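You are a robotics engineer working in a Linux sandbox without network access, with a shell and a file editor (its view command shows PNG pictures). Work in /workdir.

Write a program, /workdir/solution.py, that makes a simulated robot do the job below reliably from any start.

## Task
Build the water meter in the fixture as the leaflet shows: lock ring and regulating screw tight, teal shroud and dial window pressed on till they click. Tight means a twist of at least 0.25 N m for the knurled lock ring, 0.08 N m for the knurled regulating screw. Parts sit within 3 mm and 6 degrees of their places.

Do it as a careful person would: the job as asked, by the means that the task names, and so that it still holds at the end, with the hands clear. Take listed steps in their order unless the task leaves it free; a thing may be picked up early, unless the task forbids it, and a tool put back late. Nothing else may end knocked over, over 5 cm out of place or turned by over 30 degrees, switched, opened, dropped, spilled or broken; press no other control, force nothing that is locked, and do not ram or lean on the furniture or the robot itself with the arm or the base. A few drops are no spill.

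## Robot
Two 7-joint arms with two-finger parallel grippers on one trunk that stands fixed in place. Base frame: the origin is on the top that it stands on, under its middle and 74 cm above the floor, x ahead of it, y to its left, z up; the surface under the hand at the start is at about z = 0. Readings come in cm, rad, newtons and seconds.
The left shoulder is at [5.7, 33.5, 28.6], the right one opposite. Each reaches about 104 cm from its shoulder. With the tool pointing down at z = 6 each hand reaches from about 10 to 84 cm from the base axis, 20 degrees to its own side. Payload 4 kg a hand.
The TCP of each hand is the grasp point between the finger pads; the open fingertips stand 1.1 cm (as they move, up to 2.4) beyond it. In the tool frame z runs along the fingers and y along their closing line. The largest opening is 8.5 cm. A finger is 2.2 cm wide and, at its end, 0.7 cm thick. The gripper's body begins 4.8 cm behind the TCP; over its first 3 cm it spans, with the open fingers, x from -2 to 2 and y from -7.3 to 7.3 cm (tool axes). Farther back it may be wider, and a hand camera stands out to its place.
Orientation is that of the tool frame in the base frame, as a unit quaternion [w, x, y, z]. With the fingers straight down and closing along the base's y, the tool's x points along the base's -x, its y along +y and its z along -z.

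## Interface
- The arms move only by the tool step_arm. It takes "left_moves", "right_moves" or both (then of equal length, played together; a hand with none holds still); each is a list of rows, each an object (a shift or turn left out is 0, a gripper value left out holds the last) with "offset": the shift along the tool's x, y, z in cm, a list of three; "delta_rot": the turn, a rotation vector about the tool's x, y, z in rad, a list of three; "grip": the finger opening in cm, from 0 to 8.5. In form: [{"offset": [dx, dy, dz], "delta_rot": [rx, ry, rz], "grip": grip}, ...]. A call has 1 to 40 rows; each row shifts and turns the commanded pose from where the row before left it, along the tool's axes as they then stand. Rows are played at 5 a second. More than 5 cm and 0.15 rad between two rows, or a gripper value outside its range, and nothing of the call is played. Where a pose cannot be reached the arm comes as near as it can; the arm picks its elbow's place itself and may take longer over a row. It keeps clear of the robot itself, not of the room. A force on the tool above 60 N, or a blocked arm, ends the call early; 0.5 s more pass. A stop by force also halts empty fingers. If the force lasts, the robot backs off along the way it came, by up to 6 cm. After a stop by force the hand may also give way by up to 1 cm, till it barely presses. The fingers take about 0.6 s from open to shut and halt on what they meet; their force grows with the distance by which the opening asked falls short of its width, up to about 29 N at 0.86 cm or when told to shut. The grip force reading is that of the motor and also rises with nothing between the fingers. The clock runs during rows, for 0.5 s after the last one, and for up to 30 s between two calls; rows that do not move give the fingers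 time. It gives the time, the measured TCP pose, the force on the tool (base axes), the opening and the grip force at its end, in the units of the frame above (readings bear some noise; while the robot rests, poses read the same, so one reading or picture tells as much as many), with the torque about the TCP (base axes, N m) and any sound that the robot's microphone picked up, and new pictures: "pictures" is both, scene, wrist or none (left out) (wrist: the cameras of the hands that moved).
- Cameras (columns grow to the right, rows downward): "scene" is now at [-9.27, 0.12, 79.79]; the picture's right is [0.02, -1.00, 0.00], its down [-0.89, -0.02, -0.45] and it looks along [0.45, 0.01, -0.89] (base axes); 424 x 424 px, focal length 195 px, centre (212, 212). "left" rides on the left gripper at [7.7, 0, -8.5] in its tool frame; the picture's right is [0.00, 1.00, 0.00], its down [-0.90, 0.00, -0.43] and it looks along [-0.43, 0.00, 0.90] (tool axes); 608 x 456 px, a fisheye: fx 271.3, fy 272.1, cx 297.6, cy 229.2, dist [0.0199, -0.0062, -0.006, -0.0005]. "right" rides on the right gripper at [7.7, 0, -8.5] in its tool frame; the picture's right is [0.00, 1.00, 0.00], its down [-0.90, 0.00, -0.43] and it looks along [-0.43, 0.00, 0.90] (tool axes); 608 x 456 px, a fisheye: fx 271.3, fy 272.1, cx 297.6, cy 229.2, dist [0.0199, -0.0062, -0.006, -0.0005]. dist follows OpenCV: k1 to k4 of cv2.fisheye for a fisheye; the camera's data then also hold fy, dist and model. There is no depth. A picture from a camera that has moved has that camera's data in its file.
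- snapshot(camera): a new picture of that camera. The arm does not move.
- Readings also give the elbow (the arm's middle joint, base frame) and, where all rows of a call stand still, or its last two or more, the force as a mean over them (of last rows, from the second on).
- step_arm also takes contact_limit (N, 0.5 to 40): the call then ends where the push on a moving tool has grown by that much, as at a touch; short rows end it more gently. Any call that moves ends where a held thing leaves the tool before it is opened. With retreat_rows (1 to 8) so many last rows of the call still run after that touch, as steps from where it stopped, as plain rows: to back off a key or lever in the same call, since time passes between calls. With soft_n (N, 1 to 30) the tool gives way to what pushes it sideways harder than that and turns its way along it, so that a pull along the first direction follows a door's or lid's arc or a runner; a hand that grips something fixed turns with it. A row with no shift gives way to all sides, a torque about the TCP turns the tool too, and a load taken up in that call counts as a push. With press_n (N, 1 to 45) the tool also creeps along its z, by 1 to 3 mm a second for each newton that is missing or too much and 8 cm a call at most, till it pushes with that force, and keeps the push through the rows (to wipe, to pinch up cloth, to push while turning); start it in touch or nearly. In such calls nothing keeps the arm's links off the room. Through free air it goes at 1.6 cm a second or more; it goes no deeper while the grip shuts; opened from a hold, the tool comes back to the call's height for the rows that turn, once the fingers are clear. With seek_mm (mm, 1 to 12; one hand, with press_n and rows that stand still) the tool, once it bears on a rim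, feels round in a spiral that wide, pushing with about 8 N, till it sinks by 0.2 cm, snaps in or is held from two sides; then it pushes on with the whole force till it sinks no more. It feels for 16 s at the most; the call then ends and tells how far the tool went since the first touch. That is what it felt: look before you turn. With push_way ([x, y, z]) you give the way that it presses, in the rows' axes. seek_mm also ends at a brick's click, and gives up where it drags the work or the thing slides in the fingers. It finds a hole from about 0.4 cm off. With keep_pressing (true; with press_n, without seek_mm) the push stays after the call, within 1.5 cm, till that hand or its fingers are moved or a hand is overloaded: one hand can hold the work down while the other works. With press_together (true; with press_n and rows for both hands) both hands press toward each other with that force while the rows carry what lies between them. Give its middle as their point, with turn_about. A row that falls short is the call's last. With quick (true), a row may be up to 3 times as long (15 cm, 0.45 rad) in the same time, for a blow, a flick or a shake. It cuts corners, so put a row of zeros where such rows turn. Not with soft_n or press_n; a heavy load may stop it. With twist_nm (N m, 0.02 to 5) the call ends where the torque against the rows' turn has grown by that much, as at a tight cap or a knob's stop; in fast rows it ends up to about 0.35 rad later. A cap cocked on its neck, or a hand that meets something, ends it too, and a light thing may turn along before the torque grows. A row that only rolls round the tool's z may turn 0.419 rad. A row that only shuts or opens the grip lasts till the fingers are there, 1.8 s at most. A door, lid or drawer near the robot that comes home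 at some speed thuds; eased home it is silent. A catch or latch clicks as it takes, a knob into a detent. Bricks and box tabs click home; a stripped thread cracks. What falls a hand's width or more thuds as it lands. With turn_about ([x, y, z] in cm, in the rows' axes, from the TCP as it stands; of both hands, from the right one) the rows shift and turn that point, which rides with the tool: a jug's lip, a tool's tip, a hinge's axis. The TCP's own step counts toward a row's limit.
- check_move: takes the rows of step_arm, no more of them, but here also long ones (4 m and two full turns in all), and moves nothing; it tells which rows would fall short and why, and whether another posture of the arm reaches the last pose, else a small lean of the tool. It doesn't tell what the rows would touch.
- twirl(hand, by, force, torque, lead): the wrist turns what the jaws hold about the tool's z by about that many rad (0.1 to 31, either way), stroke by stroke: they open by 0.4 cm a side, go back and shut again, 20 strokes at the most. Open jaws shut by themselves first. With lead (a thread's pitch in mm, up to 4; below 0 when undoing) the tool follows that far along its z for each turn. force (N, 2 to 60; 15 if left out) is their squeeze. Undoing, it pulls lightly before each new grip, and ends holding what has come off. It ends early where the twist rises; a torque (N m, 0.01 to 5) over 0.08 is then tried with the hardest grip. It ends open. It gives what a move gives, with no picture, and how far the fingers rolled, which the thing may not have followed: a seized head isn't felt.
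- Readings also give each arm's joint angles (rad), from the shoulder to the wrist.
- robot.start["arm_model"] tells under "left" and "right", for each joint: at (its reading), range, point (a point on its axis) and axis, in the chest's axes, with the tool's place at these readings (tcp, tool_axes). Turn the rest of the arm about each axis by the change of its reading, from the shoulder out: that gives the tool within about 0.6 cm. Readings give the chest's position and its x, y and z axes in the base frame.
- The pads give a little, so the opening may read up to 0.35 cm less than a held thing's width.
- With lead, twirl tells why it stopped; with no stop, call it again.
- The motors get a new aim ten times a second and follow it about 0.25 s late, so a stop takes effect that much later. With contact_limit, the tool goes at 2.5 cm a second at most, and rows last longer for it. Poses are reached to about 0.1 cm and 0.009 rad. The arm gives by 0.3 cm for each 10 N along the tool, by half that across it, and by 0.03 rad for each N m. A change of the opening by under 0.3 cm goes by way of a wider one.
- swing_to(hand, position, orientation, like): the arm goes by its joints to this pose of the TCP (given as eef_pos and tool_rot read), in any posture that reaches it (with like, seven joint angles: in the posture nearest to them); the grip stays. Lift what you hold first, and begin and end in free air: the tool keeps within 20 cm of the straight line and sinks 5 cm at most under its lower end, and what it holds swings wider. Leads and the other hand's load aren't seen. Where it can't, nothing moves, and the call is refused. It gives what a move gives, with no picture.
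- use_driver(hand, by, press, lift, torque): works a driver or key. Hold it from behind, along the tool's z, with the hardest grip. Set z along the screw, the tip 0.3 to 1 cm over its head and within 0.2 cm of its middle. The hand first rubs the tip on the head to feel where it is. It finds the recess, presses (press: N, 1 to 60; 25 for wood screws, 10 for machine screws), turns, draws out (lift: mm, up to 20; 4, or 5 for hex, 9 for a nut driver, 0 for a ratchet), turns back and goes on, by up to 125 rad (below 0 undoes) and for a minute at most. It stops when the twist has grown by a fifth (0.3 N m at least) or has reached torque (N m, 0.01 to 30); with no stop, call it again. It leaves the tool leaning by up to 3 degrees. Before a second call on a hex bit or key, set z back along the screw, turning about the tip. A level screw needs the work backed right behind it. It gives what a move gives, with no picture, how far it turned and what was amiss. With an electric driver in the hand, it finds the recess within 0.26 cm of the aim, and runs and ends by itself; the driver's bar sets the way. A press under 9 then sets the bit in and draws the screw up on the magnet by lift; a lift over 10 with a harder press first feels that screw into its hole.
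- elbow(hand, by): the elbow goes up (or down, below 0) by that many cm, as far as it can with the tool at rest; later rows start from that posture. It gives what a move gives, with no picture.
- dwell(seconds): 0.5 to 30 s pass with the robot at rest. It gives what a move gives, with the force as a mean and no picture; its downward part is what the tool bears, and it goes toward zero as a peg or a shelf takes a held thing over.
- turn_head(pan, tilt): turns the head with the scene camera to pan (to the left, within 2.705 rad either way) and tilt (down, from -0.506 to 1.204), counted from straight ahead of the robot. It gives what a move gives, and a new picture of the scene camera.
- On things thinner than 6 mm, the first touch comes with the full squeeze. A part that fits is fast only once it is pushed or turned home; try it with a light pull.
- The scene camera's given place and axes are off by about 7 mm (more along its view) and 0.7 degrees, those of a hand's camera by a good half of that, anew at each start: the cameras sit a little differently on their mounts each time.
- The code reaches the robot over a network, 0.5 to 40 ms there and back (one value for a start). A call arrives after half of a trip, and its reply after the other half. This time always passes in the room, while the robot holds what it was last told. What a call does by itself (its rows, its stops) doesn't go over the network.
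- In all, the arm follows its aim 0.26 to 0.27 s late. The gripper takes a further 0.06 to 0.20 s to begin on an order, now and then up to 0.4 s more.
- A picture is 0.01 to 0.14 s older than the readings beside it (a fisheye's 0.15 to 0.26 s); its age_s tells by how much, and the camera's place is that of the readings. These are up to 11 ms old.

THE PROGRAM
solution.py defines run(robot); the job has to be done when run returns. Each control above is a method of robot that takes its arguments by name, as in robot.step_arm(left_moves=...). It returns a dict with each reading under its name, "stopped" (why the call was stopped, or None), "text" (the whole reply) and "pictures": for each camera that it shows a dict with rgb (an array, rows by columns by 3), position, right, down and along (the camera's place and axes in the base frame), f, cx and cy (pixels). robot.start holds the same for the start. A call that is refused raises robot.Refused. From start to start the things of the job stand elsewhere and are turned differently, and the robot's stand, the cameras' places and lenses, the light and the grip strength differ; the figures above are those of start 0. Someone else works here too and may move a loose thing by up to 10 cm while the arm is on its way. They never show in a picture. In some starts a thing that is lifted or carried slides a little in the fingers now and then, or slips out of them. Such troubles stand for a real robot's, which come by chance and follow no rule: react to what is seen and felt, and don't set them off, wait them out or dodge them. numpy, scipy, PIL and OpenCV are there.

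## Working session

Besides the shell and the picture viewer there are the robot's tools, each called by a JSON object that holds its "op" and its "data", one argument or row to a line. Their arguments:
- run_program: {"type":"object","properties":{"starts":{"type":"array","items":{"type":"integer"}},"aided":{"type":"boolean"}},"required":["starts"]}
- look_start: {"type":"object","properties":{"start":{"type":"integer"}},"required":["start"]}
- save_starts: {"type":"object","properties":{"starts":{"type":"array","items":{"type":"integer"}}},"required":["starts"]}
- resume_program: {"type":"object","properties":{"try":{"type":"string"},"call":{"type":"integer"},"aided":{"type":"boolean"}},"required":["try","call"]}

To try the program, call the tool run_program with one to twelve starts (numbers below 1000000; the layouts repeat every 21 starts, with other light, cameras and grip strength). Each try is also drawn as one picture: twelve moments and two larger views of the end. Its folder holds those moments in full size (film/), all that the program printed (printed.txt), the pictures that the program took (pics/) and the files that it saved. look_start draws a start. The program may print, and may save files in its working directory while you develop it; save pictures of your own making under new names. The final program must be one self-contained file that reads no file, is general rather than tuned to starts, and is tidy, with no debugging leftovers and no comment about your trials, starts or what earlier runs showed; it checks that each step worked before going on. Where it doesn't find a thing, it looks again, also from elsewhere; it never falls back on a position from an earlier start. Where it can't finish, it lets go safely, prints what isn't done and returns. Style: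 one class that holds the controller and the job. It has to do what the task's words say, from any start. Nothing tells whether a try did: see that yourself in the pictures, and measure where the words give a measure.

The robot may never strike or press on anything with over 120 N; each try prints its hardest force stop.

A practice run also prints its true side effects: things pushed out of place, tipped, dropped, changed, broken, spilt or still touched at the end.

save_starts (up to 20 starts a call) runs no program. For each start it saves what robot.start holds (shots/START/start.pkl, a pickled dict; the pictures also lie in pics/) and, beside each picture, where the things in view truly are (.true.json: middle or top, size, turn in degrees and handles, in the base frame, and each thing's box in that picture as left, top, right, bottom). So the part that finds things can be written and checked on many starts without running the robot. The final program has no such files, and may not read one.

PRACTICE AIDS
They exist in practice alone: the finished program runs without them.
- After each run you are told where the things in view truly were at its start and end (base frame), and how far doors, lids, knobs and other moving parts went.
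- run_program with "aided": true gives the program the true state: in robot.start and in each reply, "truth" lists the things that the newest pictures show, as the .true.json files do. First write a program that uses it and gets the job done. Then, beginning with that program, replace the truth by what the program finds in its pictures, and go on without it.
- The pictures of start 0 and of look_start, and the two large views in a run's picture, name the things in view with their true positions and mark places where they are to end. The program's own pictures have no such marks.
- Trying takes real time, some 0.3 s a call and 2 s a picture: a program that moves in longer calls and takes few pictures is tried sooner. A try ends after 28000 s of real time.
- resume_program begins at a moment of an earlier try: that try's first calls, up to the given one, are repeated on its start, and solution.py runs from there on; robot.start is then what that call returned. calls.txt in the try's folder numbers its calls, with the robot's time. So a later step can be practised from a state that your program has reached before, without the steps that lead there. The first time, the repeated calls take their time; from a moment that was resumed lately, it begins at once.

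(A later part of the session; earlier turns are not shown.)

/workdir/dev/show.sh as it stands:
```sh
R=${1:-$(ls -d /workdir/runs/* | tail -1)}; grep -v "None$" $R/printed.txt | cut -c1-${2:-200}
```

```bash
cd /workdir; sh dev/show.sh
```

```text
[22] calibrated left [-0.19 -0.38  0.4 ] [ 0.11  0.31 -0.07] [27.53  4.93  0.06 -1.57  0.11] 0.179
left [27.53  4.93  0.06] 0.986922406277245
[49] calibrated right [-0.13 -0.2   0.29] [ 0.27  0.29 -0.69] [27.54  5.1   0.03 -1.57  0.19] 0.241
right [27.54  5.1   0.03] 0.9910873440285205
body [(np.float64(3.73), 'right', 22, 0), (np.float64(4.04), 'right', -68, 0), (np.float64(4.19), 'right', 37, 0), (np.float64(4.51), 'right', 97, 0)]
body fit [22.1  31.88  0.  ] 0.6108108108108108
[61] trim 3 [ 0.03 -0.03 -0.07]
body width 6.09 in hand [0.08 0.07 3.61] 0.4550561797752809
body in hand now [-0.09  0.1   3.6 ] 1.4051460125331208 0.5754189944134078 w 6.09
  fixture [ 0.01 -0.02  0.03] 0.6293103448275862
[75] trim 4 [-0.06 -0.09 -0.05]
[81] move right [27.64  5.1   4.04] miss [ 0.03 -0.07  1.06] [ 0.    0.   -0.37] F [-0.1, -0.1, -2.5] stopped in row 24 (right hand): the force on the tool change
body part at [ 0.03 -0.07  1.46] tips 3.2251999999999996 [-0.1, -0.1, -2.5]
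body TRUTH [27.5, 5.0, 2.8] [1.0, 4.6] 0 -91.0
strainer [(np.float64(0.31), 'left', 22, 0), (np.float64(0.34), 'left', 7, 0), (np.float64(0.37), 'left', 37, 0), (np.float64(0.39), 'left', -8, 0)]
strainer fit [35.04 18.86  0.  ] 0.9733333333333334
[104] trim 0 [0.01 0.03 0.04]
strainer width 4.32 in hand [-0.   -0.07  3.7 ] 0.7697841726618705
strainer in hand now [-0.13 -0.03  3.7 ] 0.4713515896132957 0.7642857142857142 w 4.32
  fixture [0.01 0.03 0.01] 0.8421052631578947
  body [ 0.08 -0.07  1.  ] 0.6129032258064516
[115] trim 1 [-0.02  0.01  0.02]
[118] move left [27.56  5.    4.46] miss [-0.02  0.01  2.34] [-0.1  -0.39  0.08] F [0.4, 0.1, 0.8] stopped in row 10 (left hand): the force on the tool changed
strainer part at [-0.    0.01  3.04] tips 4.591200000000001 [0.4, 0.1, 0.8]
strainer TRUTH [27.5, 5.1, 2.4] [1.5, 3.3] 0 -106.0
chamber [(np.float64(0.02), 'left', 37, 0), (np.float64(0.03), 'left', 22, 0), (np.float64(0.07), 'left', 52, 0), (np.float64(0.08), 'left', 7, 0)]
chamber fit [34.99 26.53  0.  ] 0.835820895522388
[135] trim 1 [ 0.    0.04 -0.01]
chamber width 3.72 in hand [-0.02 -0.09  3.65] 0.8174603174603174
chamber in hand now [-0.14 -0.05  3.61] 3.2862201924454086 0.5555555555555556 w 3.72
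  fixture [-0.02  0.02 -0.02] 0.7522123893805309
  body [0.04 0.   1.  ] 0.518918918918919
[149] trim 4 [-0.05  0.04 -0.01]
[151] move left [27.56  5.02  4.41] miss [-0.07  0.05  2.26] [ 0.09 -0.44  0.08] F [0.5, -0.4, 1.1] stopped in row 11 (left hand): the force on the tool changed
chamber part at [-0.05  0.05  2.96] tips 4.3848 [0.5, -0.4, 1.1]
chamber TRUTH [27.5, 5.1, 2.4] [1.5, 3.3] 0 -154.0
impeller [(np.float64(0.01), 'left', 49, 0), (np.float64(0.04), 'left', 34, 0), (np.float64(0.07), 'left', 64, 0), (np.float64(0.09), 'left', 19, 0)]
impeller fit [35.34 33.92  0.  ] 0.7777777777777778
[168] trim 0 [-0.01  0.02 -0.02]
impeller width 1.01 in hand [-0.01 -0.07  4.4 ] 0.7352941176470589
impeller in hand now [-0.02 -0.06  4.48] 3.1528183754377235 0.7241379310344828 w 1.01
  fixture [-0.    0.02 -0.  ] 0.8217391304347826
  body [0.05 0.   1.  ] 0.5405405405405406
[182] trim 4 [ 0.02 -0.06 -0.02]
[184] move left [27.55  5.01  5.36] miss [ 0.05 -0.07  2.29] [ 0.05 -0.63 -0.35] F [0.0, 0.5, 0.1] stopped in row 8 (left hand): the force on the tool changed 
impeller part at [ 0.08 -0.06  3.19] tips 5.2202 [0.0, 0.5, 0.1]
impeller TRUTH [27.1, 5.0, 3.7] [1.4, 6.0] 36 166.0
cover [(np.float64(0.02), 'left', 27, 0), (np.float64(0.03), 'left', 12, 0), (np.float64(0.07), 'left', 42, 0), (np.float64(0.08), 'left', -3, 0)]
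cover fit [42.82 17.81  0.  ] 0.6258064516129033
[203] trim 4 [-0.05  0.   -0.01]
cover width 1.9 in hand [-0.06 -0.1   3.01] 0.4148936170212766
cover in hand now [-0.18 -0.08  3.02] 2.2013799111760672 0.7058823529411765 w 1.82
  fixture [-0.03  0.02  0.01] 0.8532110091743119
  body [0.05 0.01 1.  ] 0.6590909090909091
[213] move left [27.52  5.06  7.77] miss [ 0.06 -0.12  0.32] [-0.34 -0.53  0.28] F [0.4, -0.5, -0.6] stopped in row 3 (left hand): the force on the tool changed 
[217] trim 4 [-0.09 -0.14  0.2 ]
[218] move left [27.52  5.06  5.57] miss [-0.26 -0.2   2.29] [-1.31  0.54 -0.3 ] F [0.0, 0.6, 0.5] stopped in row 4 (left hand): the force on the tool changed 
cover part at [-0.28 -0.23  4.79] tips 5.446400000000001 [0.0, 0.6, 0.5]
cover TRUTH [26.4, 4.9, 5.3] [4.2, 6.3] 7 -146.0
seal [(np.float64(0.02), 'left', 51, 0), (np.float64(0.03), 'left', 36, 0), (np.float64(0.07), 'left', 66, 0), (np.float64(0.08), 'left', 21, 0)]
seal fit [41.88 33.67  0.8 ] 0.7239583333333334
[239] trim 4 [ 0.03 -0.07  0.01]
seal width 5.17 in hand [-0.14 -0.04  1.97] 0.445859872611465
[246] move left [27.42  5.03 12.13] miss [ 8.4  16.66 -4.42] [  0.36  -0.31 111.76] F [0.1, 0.3, 0.9] stopped in row 10 (left hand): the held thing left the tool;
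Traceback (most recent call last):
  File "solution.py", line 602, in run
    at = b.bring(name, h, -0.5 if h[0] == 'left' else 0.5)
  File "solution.py", line 566, in bring
    b.travel(hand, at(max(b.tower, 4.6) + 5.5), below=off[2], stride=3)
    ~~~~~~~~^^^^^^^^^^^^^^^^^^^^^^^^^^^^^^^^^^^^^^^^^^^^^^^^^^^^^^^^^^^
  File "solution.py", line 429, in travel
    self.go(hand, *self.route(hand, self.aim[hand], goal, below), stride=stride)
    ~~~~~~~^^^^^^^^^^^^^^^^^^^^^^^^^^^^^^^^^^^^^^^^^^^^^^^^^^^^^^^^^^^^^^^^^^^^^
  File "solution.py", line 426, in go
    raise RuntimeError(f"the {hand} hand did not get where it should ({stopped or 'out of reach'})")
RuntimeError: the left hand did not get where it should (stopped in row 10 (left hand): the held thing left the tool; the commanded pose is now the measured one)
```

```bash
cd /workdir; ls; ls dev runs; cat dev/core.py
```

```text
dev
layouts.txt
pics
runs
shots
solution.py
start0
dev:
ba.py
ba2.py
ba3.py
ba4.py
bag.py
base.py
cal0.pkl
core.py
dbg.py
radii.py
rect.py
show.sh
t1.py
t2.py
t3.py
t4.py
t5.py
t6.py
t7.py

runs:
003_start0
004_start0
005_start19
006_start0
007_start0
008_start0
009_start0
010_start0
011_start0
"""Builds the dial water meter in its fixture, step by step as the leaflet shows.

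Lengths are in cm, angles in rad, forces in N. A pose is (position, rotation matrix) in the
base frame. A part's own frame has its origin at the middle of its underside and z along its axis.
"""
from types import SimpleNamespace as Record

import cv2
import numpy as np
from scipy.ndimage import gaussian_filter1d
from scipy.optimize import least_squares
from scipy.spatial import ConvexHull
from scipy.spatial.transform import Rotation

UP = np.array([0.0, 0.0, 1.0])
HANDS = ("left", "right")

UPPER_ARM, FOREARM, HAND_LENGTH = 42.1, 31.4, 31.0
HOVER = 5.0
LEAFLET, LEAFLET_LEAN = (42.0, 29.7), np.radians(26)

# How far the fingertips stand beyond the TCP, by opening.
TIP_REACH = ((0, 1, 2, 3, 4, 5, 6, 7, 8.5), (2.41, 2.43, 2.41, 2.35, 2.26, 2.1, 1.9, 1.62, 1.1))

# The fixture: half sizes and height of its plate, and the corners of one of its four posts.
PLATE = (9.46, 4.46, 1.0)
POST = [(u, v, z) for u in (2.81, 4.61)
        for v, z in ((1.26, 1.0), (2.39, 1.0), (2.39, 3.25), (1.6, 3.25), (1.26, 2.75))]

# rings: the shape as (inner radius, outer radius, bottom, top); width: where the fingers hold it;
# tip: the height of the fingertips over its underside; seat: its underside's height when built in.
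PARTS = {
    "body": Record(rings=[(2.75, 3.03, 0, 3.6)], width=6.05, tip=1.7, seat=1.0),
    "strainer": Record(rings=[(1.98, 2.2, 0, 1.8)], width=4.4, tip=1.45, seat=1.3),
    "chamber": Record(rings=[(1.62, 1.9, 0, 1.8)], width=3.8, tip=1.45, seat=1.3),
    "impeller": Record(rings=[(0, 0.5, 1.9, 2.8)], width=1.0, tip=2.0, seat=1.5),
    "cover": Record(rings=[(0.65, 1.9, 0, 0.3), (0.65, 1.0, 0.3, 1.45)], width=2.0, tip=0.6, seat=3.1),
    "seal": Record(rings=[(2.3, 2.6, 0.1, 0.2)], width=5.2, tip=-0.1, seat=3.3),
    "plate": Record(rings=[(0, 2.6, 0, 0.3), (0, 1.35, 0.3, 1.3)], width=2.7, tip=0.55, seat=3.6),
    "shield": Record(rings=[(1.46, 2.05, 0, 1.0)], width=4.1, tip=0.55, seat=3.9),
    "lock": Record(rings=[(2.2, 3.0, 0.7, 2.1)], width=6.0, tip=1.0, seat=3.9),
    "register": Record(rings=[(0, 2.53, 0.9, 3.2)], width=5.1, tip=1.8, seat=5.1),
    "shroud": Record(rings=[(2.34, 3.0, 0, 2.8)], width=6.0, tip=1.2, seat=6.0),
    "window": Record(rings=[(2.38, 2.92, 0.3, 1.3)], width=5.8, tip=0.45, seat=8.5),
    "screw": Record(rings=[(0, 0.85, 0.5, 1.7)], width=1.7, tip=0.8, seat=4.0),
}
for part in PARTS.values():
    part.radius, part.raise_by = max(r[1] for r in part.rings), 0.6
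PARTS["impeller"].radius = 1.5


def spin(rotvec):
    return Rotation.from_rotvec(rotvec).as_matrix()


def rotvec(matrix):
    return Rotation.from_matrix(matrix).as_rotvec()


def pointing_down(yaw, lean=0.0):
    """The tool's axes, its camera looking toward yaw; lean > 0 swings the fingers that way."""
    return spin(yaw * UP) @ spin([0, -lean, 0]) @ np.diag([-1.0, 1.0, -1.0])


def tip_reach(width):
    return float(np.interp(width, *TIP_REACH))


def wrap(angle):
    return (angle + np.pi) % (2 * np.pi) - np.pi


def tilt_of(axes):
    return float(np.arccos(np.clip(axes[2, 2], -1, 1)))


class MeterBuilder:
    def __init__(self, robot):
        self.robot = robot
        self.now = robot.start
        self.aim = {hand: self.pose(hand) for hand in HANDS}
        self.mount = {camera: np.zeros(6) for camera in HANDS + ("scene",)}
        self.fixture = self.leaflet = self.active = None
        self.loose, self.tower = {}, 0.0

    def log(self, *words):
        pass

    # ------------------------------------------------------------------ moving

    def pose(self, hand):
        w, x, y, z = self.now[hand + "_tool_rot"]
        return np.array(self.now[hand + "_eef_pos"], float), Rotation.from_quat([x, y, z, w]).as_matrix()

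    def width(self, hand):
        return self.now[hand + "_width"]

    def rows(self, start, goals, stride):
        """The rows that lead from a pose along straight lines through the goal poses."""
        rows, (place, axes) = [], start
        for goal_place, goal_axes in goals:
            shift, turn = goal_place - place, rotvec(axes.T @ goal_axes)
            count = int(np.ceil(max(np.linalg.norm(shift) / stride, np.linalg.norm(turn) / 0.14, 0.1)))
            for i in range(count):
                offset = (axes @ spin(turn * i / count)).T @ shift / count
                rows.append({"offset": offset.tolist(), "delta_rot": (turn / count).tolist()})
            place, axes = goal_place, goal_axes
        return rows

    def play(self, hand, rows, **options):
        self.now = self.robot.step_arm(**{hand + "_moves": rows}, **options)
        return self.now["stopped"]

    def move(self, hand, *goals, stride=4.0, **options):
        """Goes through the goal poses; returns why the move was stopped, or None."""
        rows, stopped = self.rows(self.aim[hand], goals, stride), None
        while rows and not stopped:
            stopped, rows = self.play(hand, rows[:40], **options), rows[40:]
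        place, axes = self.pose(hand)
        miss, twist = place - goals[-1][0], rotvec(axes @ goals[-1][1].T)
        if stopped or np.linalg.norm(miss) > 0.5 or np.linalg.norm(twist) > 0.04:
            self.aim[hand] = place, axes
        else:
            self.aim[hand] = goals[-1][0] + 0.4 * miss, spin(0.3 * twist) @ goals[-1][1]
        self.log("move", hand, goals[-1][0], "miss", miss, twist * 100, "F", self.now[hand + "_force"], stopped)
        return stopped

    def grip(self, hand, width):
        self.play(hand, [{"grip": float(np.clip(width, 0, 8.5))}])

    # ------------------------------------------------------------------ pictures

    def view(self, camera, picture):
        """A picture with its camera's model and, for a hand's camera, the state of that hand."""
        view = Record(camera=camera, rgb=picture["rgb"].astype(np.float32), f=picture["f"],
                      fy=picture.get("fy", picture["f"]), centre=np.array([picture["cx"], picture["cy"]]),
                      dist=picture.get("dist"), given_place=np.array(picture["position"], float),
                      given_axes=np.array([picture[k] for k in ("right", "down", "along")], float).T)
        if camera in HANDS:
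            view.tool, view.opening = self.pose(camera), self.width(camera)
        return view

    def look(self, camera):
        """A new picture, taken once the arm has come to rest."""
        self.now = self.robot.dwell(seconds=0.5)
        return self.view(camera, self.robot.snapshot(camera=camera)["pictures"][camera])

    def eye(self, view, mount=None):
        mount = self.mount[view.camera] if mount is None else mount
        return view.given_place + view.given_axes @ mount[:3], view.given_axes @ spin(mount[3:])

    def project(self, view, points, mount=None):
        place, axes = self.eye(view, mount)
        local = (points - place) @ axes
        radius = np.maximum(np.hypot(local[..., 0], local[..., 1]), 1e-9)
        angle = np.arctan2(radius, local[..., 2])
        if view.dist is None:
            spread = np.tan(np.minimum(angle, 1.4))
        else:
            spread = angle * (1 + angle ** 2 * np.polyval(view.dist[::-1], np.minimum(angle, 1.3) ** 2))
        return view.centre + local[..., :2] * (spread / radius)[..., None] * (view.f, view.fy)

    @staticmethod
    def sample(image, pixels):
        pixels = pixels.astype(np.float32)
        return cv2.remap(image, pixels[..., 0], pixels[..., 1], cv2.INTER_LINEAR)

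    def in_sight(self, view, points):
        """Which points lie inside the picture and aren't hidden by the camera's own fingers."""
        pixels = self.project(view, points)
        height, width = view.rgb.shape[:2]
        seen = ((pixels > 5) & (pixels < (width - 6, height - 6))).all(-1)
        if view.camera in HANDS:
            seen &= np.linalg.norm(pixels - view.centre, axis=-1) < 285
            place, axes = view.tool
            eye, local = (self.eye(view)[0] - place) @ axes, (points - place) @ axes
            tip, gap = tip_reach(view.opening), view.opening / 2
            for side in (-1, 1):
                for near, far, front, half in ((gap - 0.04, gap + 0.8, tip + 0.08, 1.2),
                                               (gap + 0.3, gap + 1.6, tip - 0.55, 1.2),
                                               (0.0, 7.3, -4.6, 2.2),
                                               (gap - 0.6, gap + 3.0, tip - 3.6, 1.9)):
                    low, high = (-half, min(side * near, side * far), -9), (half, max(side * near, side * far), front)
                    ends = (np.array([low, high]) - eye) / (local - eye + 1e-9)[..., None, :]
                    seen &= ends.min(-2).max(-1) > np.minimum(ends.max(-2).min(-1), 1)
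        return seen

    # ------------------------------------------------------------------ fitting shapes to pictures

    @staticmethod
    def hidden(rings, points, eye):
        """Which points of a round thing's own frame its rings hide from the eye."""
        way = eye - points
        way /= np.linalg.norm(way, axis=1, keepdims=True)
        path = points[:, None] + np.arange(0.12, 7, 0.1)[:, None] * way[:, None]
        radius, height = np.hypot(path[..., 0], path[..., 1]), path[..., 2]
        blocked = np.zeros(len(points), bool)
        for inner, outer, bottom, top in rings:
            blocked |= ((radius > inner) & (radius < outer) & (height > bottom) & (height < top)).any(1)
        return blocked

    def round_edges(self, rings, eye):
        """Points and tangents on the rims of a round thing, as far as they face the eye."""
        circles = {(outer, top) for _, outer, _, top in rings} | {(rings[0][1], rings[0][2])}
        circles |= {(rings[-1][0], rings[-1][3])} if rings[-1][0] else set()
        points, tangents = [], []
        for radius, height in sorted(circles):
            angle = np.linspace(0, 2 * np.pi, int(20 + 20 * radius), endpoint=False)
            points.append(np.c_[radius * np.cos(angle), radius * np.sin(angle), np.full(len(angle), height)])
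            tangents.append(np.c_[-np.sin(angle), np.cos(angle), 0 * angle])
        points, tangents = np.vstack(points), np.vstack(tangents)
        free = ~self.hidden(rings, points, eye)
        return points[free], tangents[free]

    @staticmethod
    def fixture_edges(eye):
        """Points and tangents on the outlines of the fixture's plate and posts."""
        outlines = [(np.array(PLATE) * [(1, 1, 1), (-1, 1, 1), (-1, -1, 1), (1, -1, 1)], 0.5)]
        for signs in ((1, 1, 1), (-1, 1, 1), (-1, -1, 1), (1, -1, 1)):
            corners = np.array(POST) * signs
            hull = ConvexHull((corners[:, :2] - eye[:2]) / (eye[2] - corners[:, 2:]))
            outlines.append((corners[hull.vertices], 0.22))
        points, tangents = [], []
        for corners, pitch in outlines:
            for start, end in zip(corners, np.roll(corners, -1, 0)):
                length = np.linalg.norm(end - start)
                for along in np.arange(0.3, length - 0.25, pitch):
                    points.append(start + (end - start) * along / length)
                    tangents.append((end - start) / length)
        return np.array(points), np.array(tangents)

    def match_edges(self, view, edges, pose, reach):
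        """For the model's edge points in sight, finds the picture's edge within reach pixels.

        Returns the points (in the model's frame), the pixels found and the edges' normals."""
        place, axes = pose
        points, tangents = edges((self.eye(view)[0] - place) @ axes)
        seen = self.in_sight(view, points @ axes.T + place)
        points, tangents = points[seen], tangents[seen]
        if len(points) == 0:
            return Record(points=points, pixels=np.zeros((0, 2)), normals=np.zeros((0, 2)), contrast=0, tried=0)
        pixels = self.project(view, points @ axes.T + place)
        along = self.project(view, (points + 0.01 * tangents) @ axes.T + place) - pixels
        along /= np.linalg.norm(along, axis=1, keepdims=True)
        normals = along[:, ::-1] * (-1, 1)
        steps = np.arange(-reach - 2, reach + 2.01, 0.25)
        lines = pixels[:, None] + steps[:, None] * normals[:, None]
        profile = sum(self.sample(view.rgb, lines + k * along[:, None]) for k in (-1, 0, 1)) / 3
        slope = 4 * np.linalg.norm(gaussian_filter1d(profile, 2.2, axis=1, order=1), axis=2)
        peak = (slope >= np.roll(slope, 1, 1)) & (slope > np.roll(slope, -1, 1)) & (np.abs(steps) <= reach)
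        peak &= slope > 2.5 + 0.03 * profile.mean(2)
        best = (peak * slope * np.exp(-0.5 * (steps / (0.6 * reach)) ** 2)).argmax(1)
        index = np.flatnonzero(peak.any(1))
        best = best[index]
        # Blur mixes light linearly, so that is the scale on which an edge's middle is true.
        light = (profile[index] / 255) ** 2.2
        slope = np.linalg.norm(gaussian_filter1d(light, 2.2, axis=1, order=1), axis=2)
        best = (slope * (np.abs(steps - steps[best, None]) < 0.8)).argmax(1)
        each = np.arange(len(index))
        before, top, after = (slope[each, best + k] for k in (-1, 0, 1))
        offset = steps[best] + 0.125 * np.clip((before - after) / np.minimum(before - 2 * top + after, -1e-9), -1, 1)
        contrast = (light[each, best + 5] - light[each, best - 5]).mean(1)
        return Record(points=points[index], pixels=pixels[index] + offset[:, None] * normals[index],
                      normals=normals[index], contrast=contrast, tried=len(points))

    def misfit(self, view, match, pose, mount=None):
        pixels = self.project(view, match.points @ pose[1].T + pose[0], mount)
        return ((pixels - match.pixels) * match.normals).sum(1)

    def fit(self, views, edges, pose, freedom, reaches=(4, 2.5, 1.5)):
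        """Shifts and turns a model till its edges lie on those of the pictures.

        freedom is how far each of the three shifts and turns is expected to be off (0: fixed).
        Returns the pose and the share of the model's edge points that the pictures bear out."""
        freedom = np.array(freedom, float)
        free = np.flatnonzero(freedom)

        def moved(change):
            full = np.zeros(6)
            full[free] = change
            return pose[0] + full[:3], spin(full[3:]) @ pose[1]

        def misfits(change):
            return np.concatenate([self.misfit(v, m, moved(change)) for v, m in zip(views, matches)])

        change = np.zeros(len(free))
        for reach in reaches:
            matches = [self.match_edges(view, edges, moved(change), reach) for view in views]
            for _ in range(4):
                errors = misfits(change)
                slopes = np.array([misfits(change + 1e-4 * unit) - errors for unit in np.eye(len(free))]) / 1e-4
                weighted = slopes / (1 + (errors / (0.3 * reach)) ** 2)
                change = change - np.linalg.solve(weighted @ slopes.T + np.diag(freedom[free] ** -2.0),
                                                  weighted @ errors + change * freedom[free] ** -2.0)
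        tried = max(sum(match.tried for match in matches), 20)
        return moved(change), float((np.abs(misfits(change)) < 0.8).sum() / tried)

    def fit_round(self, views, name, pose, freedom, **options):
        return self.fit(views, lambda eye: self.round_edges(PARTS[name].rings, eye), pose, freedom, **options)

    def calibrate(self, hand, views, fixture):
        """Finds how the hand's camera sits on its mount, and where this arm has the fixture."""
        def misfits(x):
            pose, glare = (x[6:9], spin(x[9] * UP)), x[10]
            edges = [self.misfit(view, match, pose, x[:6]) - glare * match.contrast
                     for view, match in zip(views, matches)]
            return np.concatenate(edges + [x[:6] * (1, 1, 1, 50, 50, 50), [5 * x[8], 0.2 * glare]])

        x = np.r_[self.mount[hand], fixture[0], rotvec(fixture[1])[2], 0]
        for reach in (12, 7, 4, 2.5, 2):
            matches = [self.match_edges(view, self.fixture_edges, fixture, reach) for view in views]
            x = least_squares(misfits, x, loss="cauchy", f_scale=0.25 * reach, x_scale="jac", max_nfev=15).x
            self.mount[hand], fixture = x[:6], (x[6:9], spin(x[9] * UP))
        self.log("calibrated", hand, x[:3], np.degrees(x[3:6]), x[6:], np.median(np.abs(misfits(x))))
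        return fixture, (np.abs(misfits(x)) < 0.8).sum() / sum(match.tried for match in matches)

    # ------------------------------------------------------------------ planning

    def shoulder(self, hand):
        return np.array(self.robot.start["chest position"]) + self.robot.start["arm_model"][hand]["point"][1]

    def posture(self, hand, pose):
        """Rough joint angles for a pose, with the elbow straight up; None where it is out of reach."""
        place, axes = pose
        wrist = place - HAND_LENGTH * axes[:, 2] - self.shoulder(hand)
        span, bearing = np.linalg.norm(wrist), np.arctan2(wrist[1], wrist[0])
        if not 25.5 < span < UPPER_ARM + FOREARM - 1.2:
            return None
        lift = np.arcsin(wrist[2] / span) + np.arccos((UPPER_ARM ** 2 + span ** 2 - FOREARM ** 2) / (2 * UPPER_ARM * span))
        bend = np.arccos((span ** 2 - UPPER_ARM ** 2 - FOREARM ** 2) / (2 * UPPER_ARM * FOREARM))
        outward = axes[:2, 2] @ wrist[:2] / np.linalg.norm(wrist[:2])
        side = 1 if hand == "right" else -1
        roll = side * (np.arctan2(-axes[0, 1], axes[1, 1]) - bearing)
        return np.array([side * bearing, np.pi / 2 - lift, 0, bend, 0,
                         np.pi / 2 + lift - bend - np.arcsin(outward), wrap(np.pi / 2 + roll)])

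    def strain(self, hand, pose):
        """How awkward a pose is for the arm: 0 for easy ones, infinite for those to keep out of.

        With the upper arm upright the arm flips over into a posture that soon ends at a joint's limit."""
        joints = self.posture(hand, pose)
        if joints is None or joints[1] < 0.1 or abs(joints[5]) > 1.9 or not -2.0 < joints[6] < 2.7:
            return np.inf
        return 8 * max(0.3 - joints[1], 0) + 3 * max(joints[6] - 1.9, 0, -1.2 - joints[6]) + 2 * max(0.6 - joints[3], 0)

    def clearance(self, pose, opening, ignore=None):
        """The least gap between the hand at a pose and the things around it."""
        gap, tip = opening / 2, tip_reach(opening)
        balls = [(x, side * y, z, radius) for side in (-1, 1) for x, y, z, radius in (
            (-0.75, gap + 0.35, tip - 0.35, 0.4), (0.75, gap + 0.35, tip - 0.35, 0.4),
            (-0.45, gap + 0.75, tip - 1.3, 0.7), (0.45, gap + 0.75, tip - 1.3, 0.7),
            (0, gap + 1.0, tip - 3.0, 1.2), (0, gap + 1.3, tip - 5.0, 1.8), (0, 5.2, -6.5, 2.2))]
        balls += [(0, 0, -z, 4.8) for z in range(10, 34, 4)] + [(7.7, 0, -9.5, 3.0)]
        balls = np.array(balls)
        points = balls[:, :3] @ pose[1].T + pose[0]

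        def to_box(frame, middle, half):
            return np.linalg.norm(np.maximum(np.abs((points - frame[0]) @ frame[1] - middle) - half, 0), axis=1)

        def to_post(place, radius, height):
            beside = np.linalg.norm(points[:, :2] - place[:2], axis=1) - radius
            return np.hypot(np.maximum(beside, 0), np.maximum(points[:, 2] - height, 0))

        gaps = [to_post(self.shoulder(hand), 6.5, 33) for hand in HANDS] + [to_post(np.array([-2, 0]), 6.5, 80)]
        if ignore != "meter":
            gaps += [to_box(self.fixture, 0, PLATE), to_box(self.fixture, 0, (8.5, 2.4, 4.4)),
                     to_post(self.fixture[0], 3.05, self.tower)]
        for name, (place, axes) in self.loose.items():
            if name != ignore:
                gaps.append(to_post(place, PARTS[name].radius, place[2] + PARTS[name].rings[-1][3]))
            if name == "body":
                gaps.append(to_box((place, axes), 0, (8.5, 1.25, 3.0)))
        if self.leaflet is not None:
            u, v, z = ((points - self.leaflet[0]) @ self.leaflet[1]).T
            front = z * np.sin(LEAFLET_LEAN) - v * np.cos(LEAFLET_LEAN)
            gaps.append(np.max([front, np.abs(u) - LEAFLET[0] / 2, z - 27, v - 20], axis=0) - 1.0)
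        return float((np.min(gaps, axis=0) - balls[:, 3]).min())

    def in_reach(self, hand, goals):
        rows, (place, axes) = [], self.aim[hand]
        for goal_place, goal_axes in goals:
            rows.append({"offset": (axes.T @ (goal_place - place)).tolist(),
                         "delta_rot": rotvec(axes.T @ goal_axes).tolist()})
            place, axes = goal_place, goal_axes
        text = self.robot.check_move(**{hand + "_moves": rows})["text"]
        if "short" in text:
            self.log("check", text)
        return "short" not in text

    def route(self, hand, start, goal, below=2.5):
        """Waypoints from one pose to another that keep what hangs below the TCP over all things.

        The hand turns the way that its last joint allows, and rounds its shoulder and the leaflet."""
        roll = [self.posture(hand, pose) for pose in (start, goal)]
        turn = spin(0 * UP)
        total = rotvec(goal[1] @ start[1].T)
        if roll[0] is not None and roll[1] is not None:
            side = 1 if hand == "right" else -1
            yaw = side * (roll[1][6] - roll[0][6] + roll[1][0] - roll[0][0])
        else:
            yaw = total[2]
        rest = rotvec(spin(-yaw * UP) @ goal[1] @ start[1].T)
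        count = int(max(np.linalg.norm(goal[0] - start[0]) / 6, abs(yaw) / 0.5, 1)) + 1
        points = []
        for share in np.linspace(0, 1, count + 1):
            place = start[0] + share * (goal[0] - start[0])
            axes = spin(share * yaw * UP) @ spin(share * rest) @ start[1]
            near = np.linalg.norm((place - self.fixture[0])[:2]) < 14
            place[2] = max(place[2], below + 1.5 + (max(self.tower, 4.6) if near else 3.6))
            if 0 < share < 1:
                away = (place - HAND_LENGTH * axes[:, 2] - self.shoulder(hand)) * (1, 1, 0)
                for _ in range(12):
                    joints = self.posture(hand, (place, axes))
                    if np.linalg.norm(away) > 45 or joints is not None and joints[1] > 0.22:
                        break
                    place = place + away / np.linalg.norm(away)
                while self.clearance((place, axes), 8.5) < 0.7 and place[2] < 36:
                    place = place + UP
            points.append((place, axes))
        return points + [goal]

    def go(self, hand, *goals, stride=4.0):
        """A move through free air; it has to arrive."""
        stopped = self.move(hand, *goals, stride=stride)
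        if stopped or np.linalg.norm(self.pose(hand)[0] - goals[-1][0]) > 0.6:
            raise RuntimeError(f"the {hand} hand did not get where it should ({stopped or 'out of reach'})")

    def travel(self, hand, goal, below=2.5, stride=4.0):
        self.go(hand, *self.route(hand, self.aim[hand], goal, below), stride=stride)

    def trim(self, hand, goal, within=0.035, tries=5):
        """Corrects the last fraction of a millimetre."""
        for _ in range(tries):
            miss = goal[0] - self.pose(hand)[0]
            if np.hypot(miss[0], miss[1]) < within and abs(miss[2]) < 2 * within:
                break
            place, axes = self.aim[hand]
            self.play(hand, [{"offset": (axes.T @ miss * 0.8).tolist()}])
            self.aim[hand] = place + 0.8 * miss, axes
        self.log("trim", _, self.pose(hand)[0] - goal[0])

    def park_pose(self, hand):
        """Up and out to its own side, but not behind the leaflet."""
        side = 1 if hand == "left" else -1
        for bearing in (0.6, 0.3, 0.0):
            place = self.shoulder(hand) * (1, 1, 0) + spin(side * bearing * UP) @ (48, 0, 34)
            if self.fixture is None or (place - self.fixture[0]) @ self.fixture[1][:, 1] < 36:
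                break
        return place, pointing_down(side * (bearing + 0.5))

    def swing(self, hand, pose):
        """Takes the arm to a high pose by its joints, which also mends an awkward posture."""
        x, y, z, w = Rotation.from_matrix(pose[1]).as_quat()
        self.now = self.robot.swing_to(hand=hand, position=pose[0].tolist(), orientation=[w, x, y, z],
                                       like=self.posture(hand, pose).tolist())
        self.aim[hand] = self.pose(hand)
        self.log("swing", hand, self.aim[hand][0] - pose[0], self.now[hand + "_joint angles"], self.now[hand + "_elbow"])

    def park(self, hand):
        goal = self.park_pose(hand)
        if np.linalg.norm(self.pose(hand)[0] - goal[0]) > 3:
            self.travel(hand, goal)
        if self.now[hand + "_joint angles"][1] < 0.15:
            self.swing(hand, goal)

    def take_over(self, hand):
        self.park(HANDS[1 - HANDS.index(hand)])

    def grasp_pose(self, name, pose, yaw, lean):
        part, axes = PARTS[name], pointing_down(yaw, lean)
        tips = pose[0] + (part.tip + part.raise_by * abs(np.sin(lean))) * UP
        return tips - tip_reach(part.width) * axes[:, 2], axes

    def grasps(self, name, pose):
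        """The ways to take a part, as (cost, hand, yaw, lean), the best first."""
        part, found = PARTS[name], []
        across = np.arctan2(pose[1][1, 0], pose[1][0, 0]) + np.pi / 2
        for hand in HANDS:
            crossing = max(pose[0][1] * (1 if hand == "right" else -1), 0)
            for yaw in across + np.radians(np.arange(0, 360, 15)):
                for lean in np.radians((0, -8, 8, -15, 15, -21, 21, -26, 26, 30)):
                    place, axes = self.grasp_pose(name, pose, yaw, lean)
                    cost = max(self.strain(hand, (place + rise * UP, axes)) for rise in (0, HOVER))
                    if cost == np.inf:
                        continue
                    gap = self.clearance((place, axes), part.width + 1.2, name)
                    cost += 10 * max(0.6 - gap, 0) + (lean != 0) * (2 + 6 * abs(lean))
                    cost += crossing / 25 + 0.3 * (hand != self.active) + 0.2 * abs(self.posture(hand, (place, axes))[6] - 0.8)
                    if name == "body":
                        cost += 3 * abs(np.sin(yaw - across))
                    if gap > 0.05:
                        found.append((cost, hand, yaw, lean))
        return sorted(found)
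```

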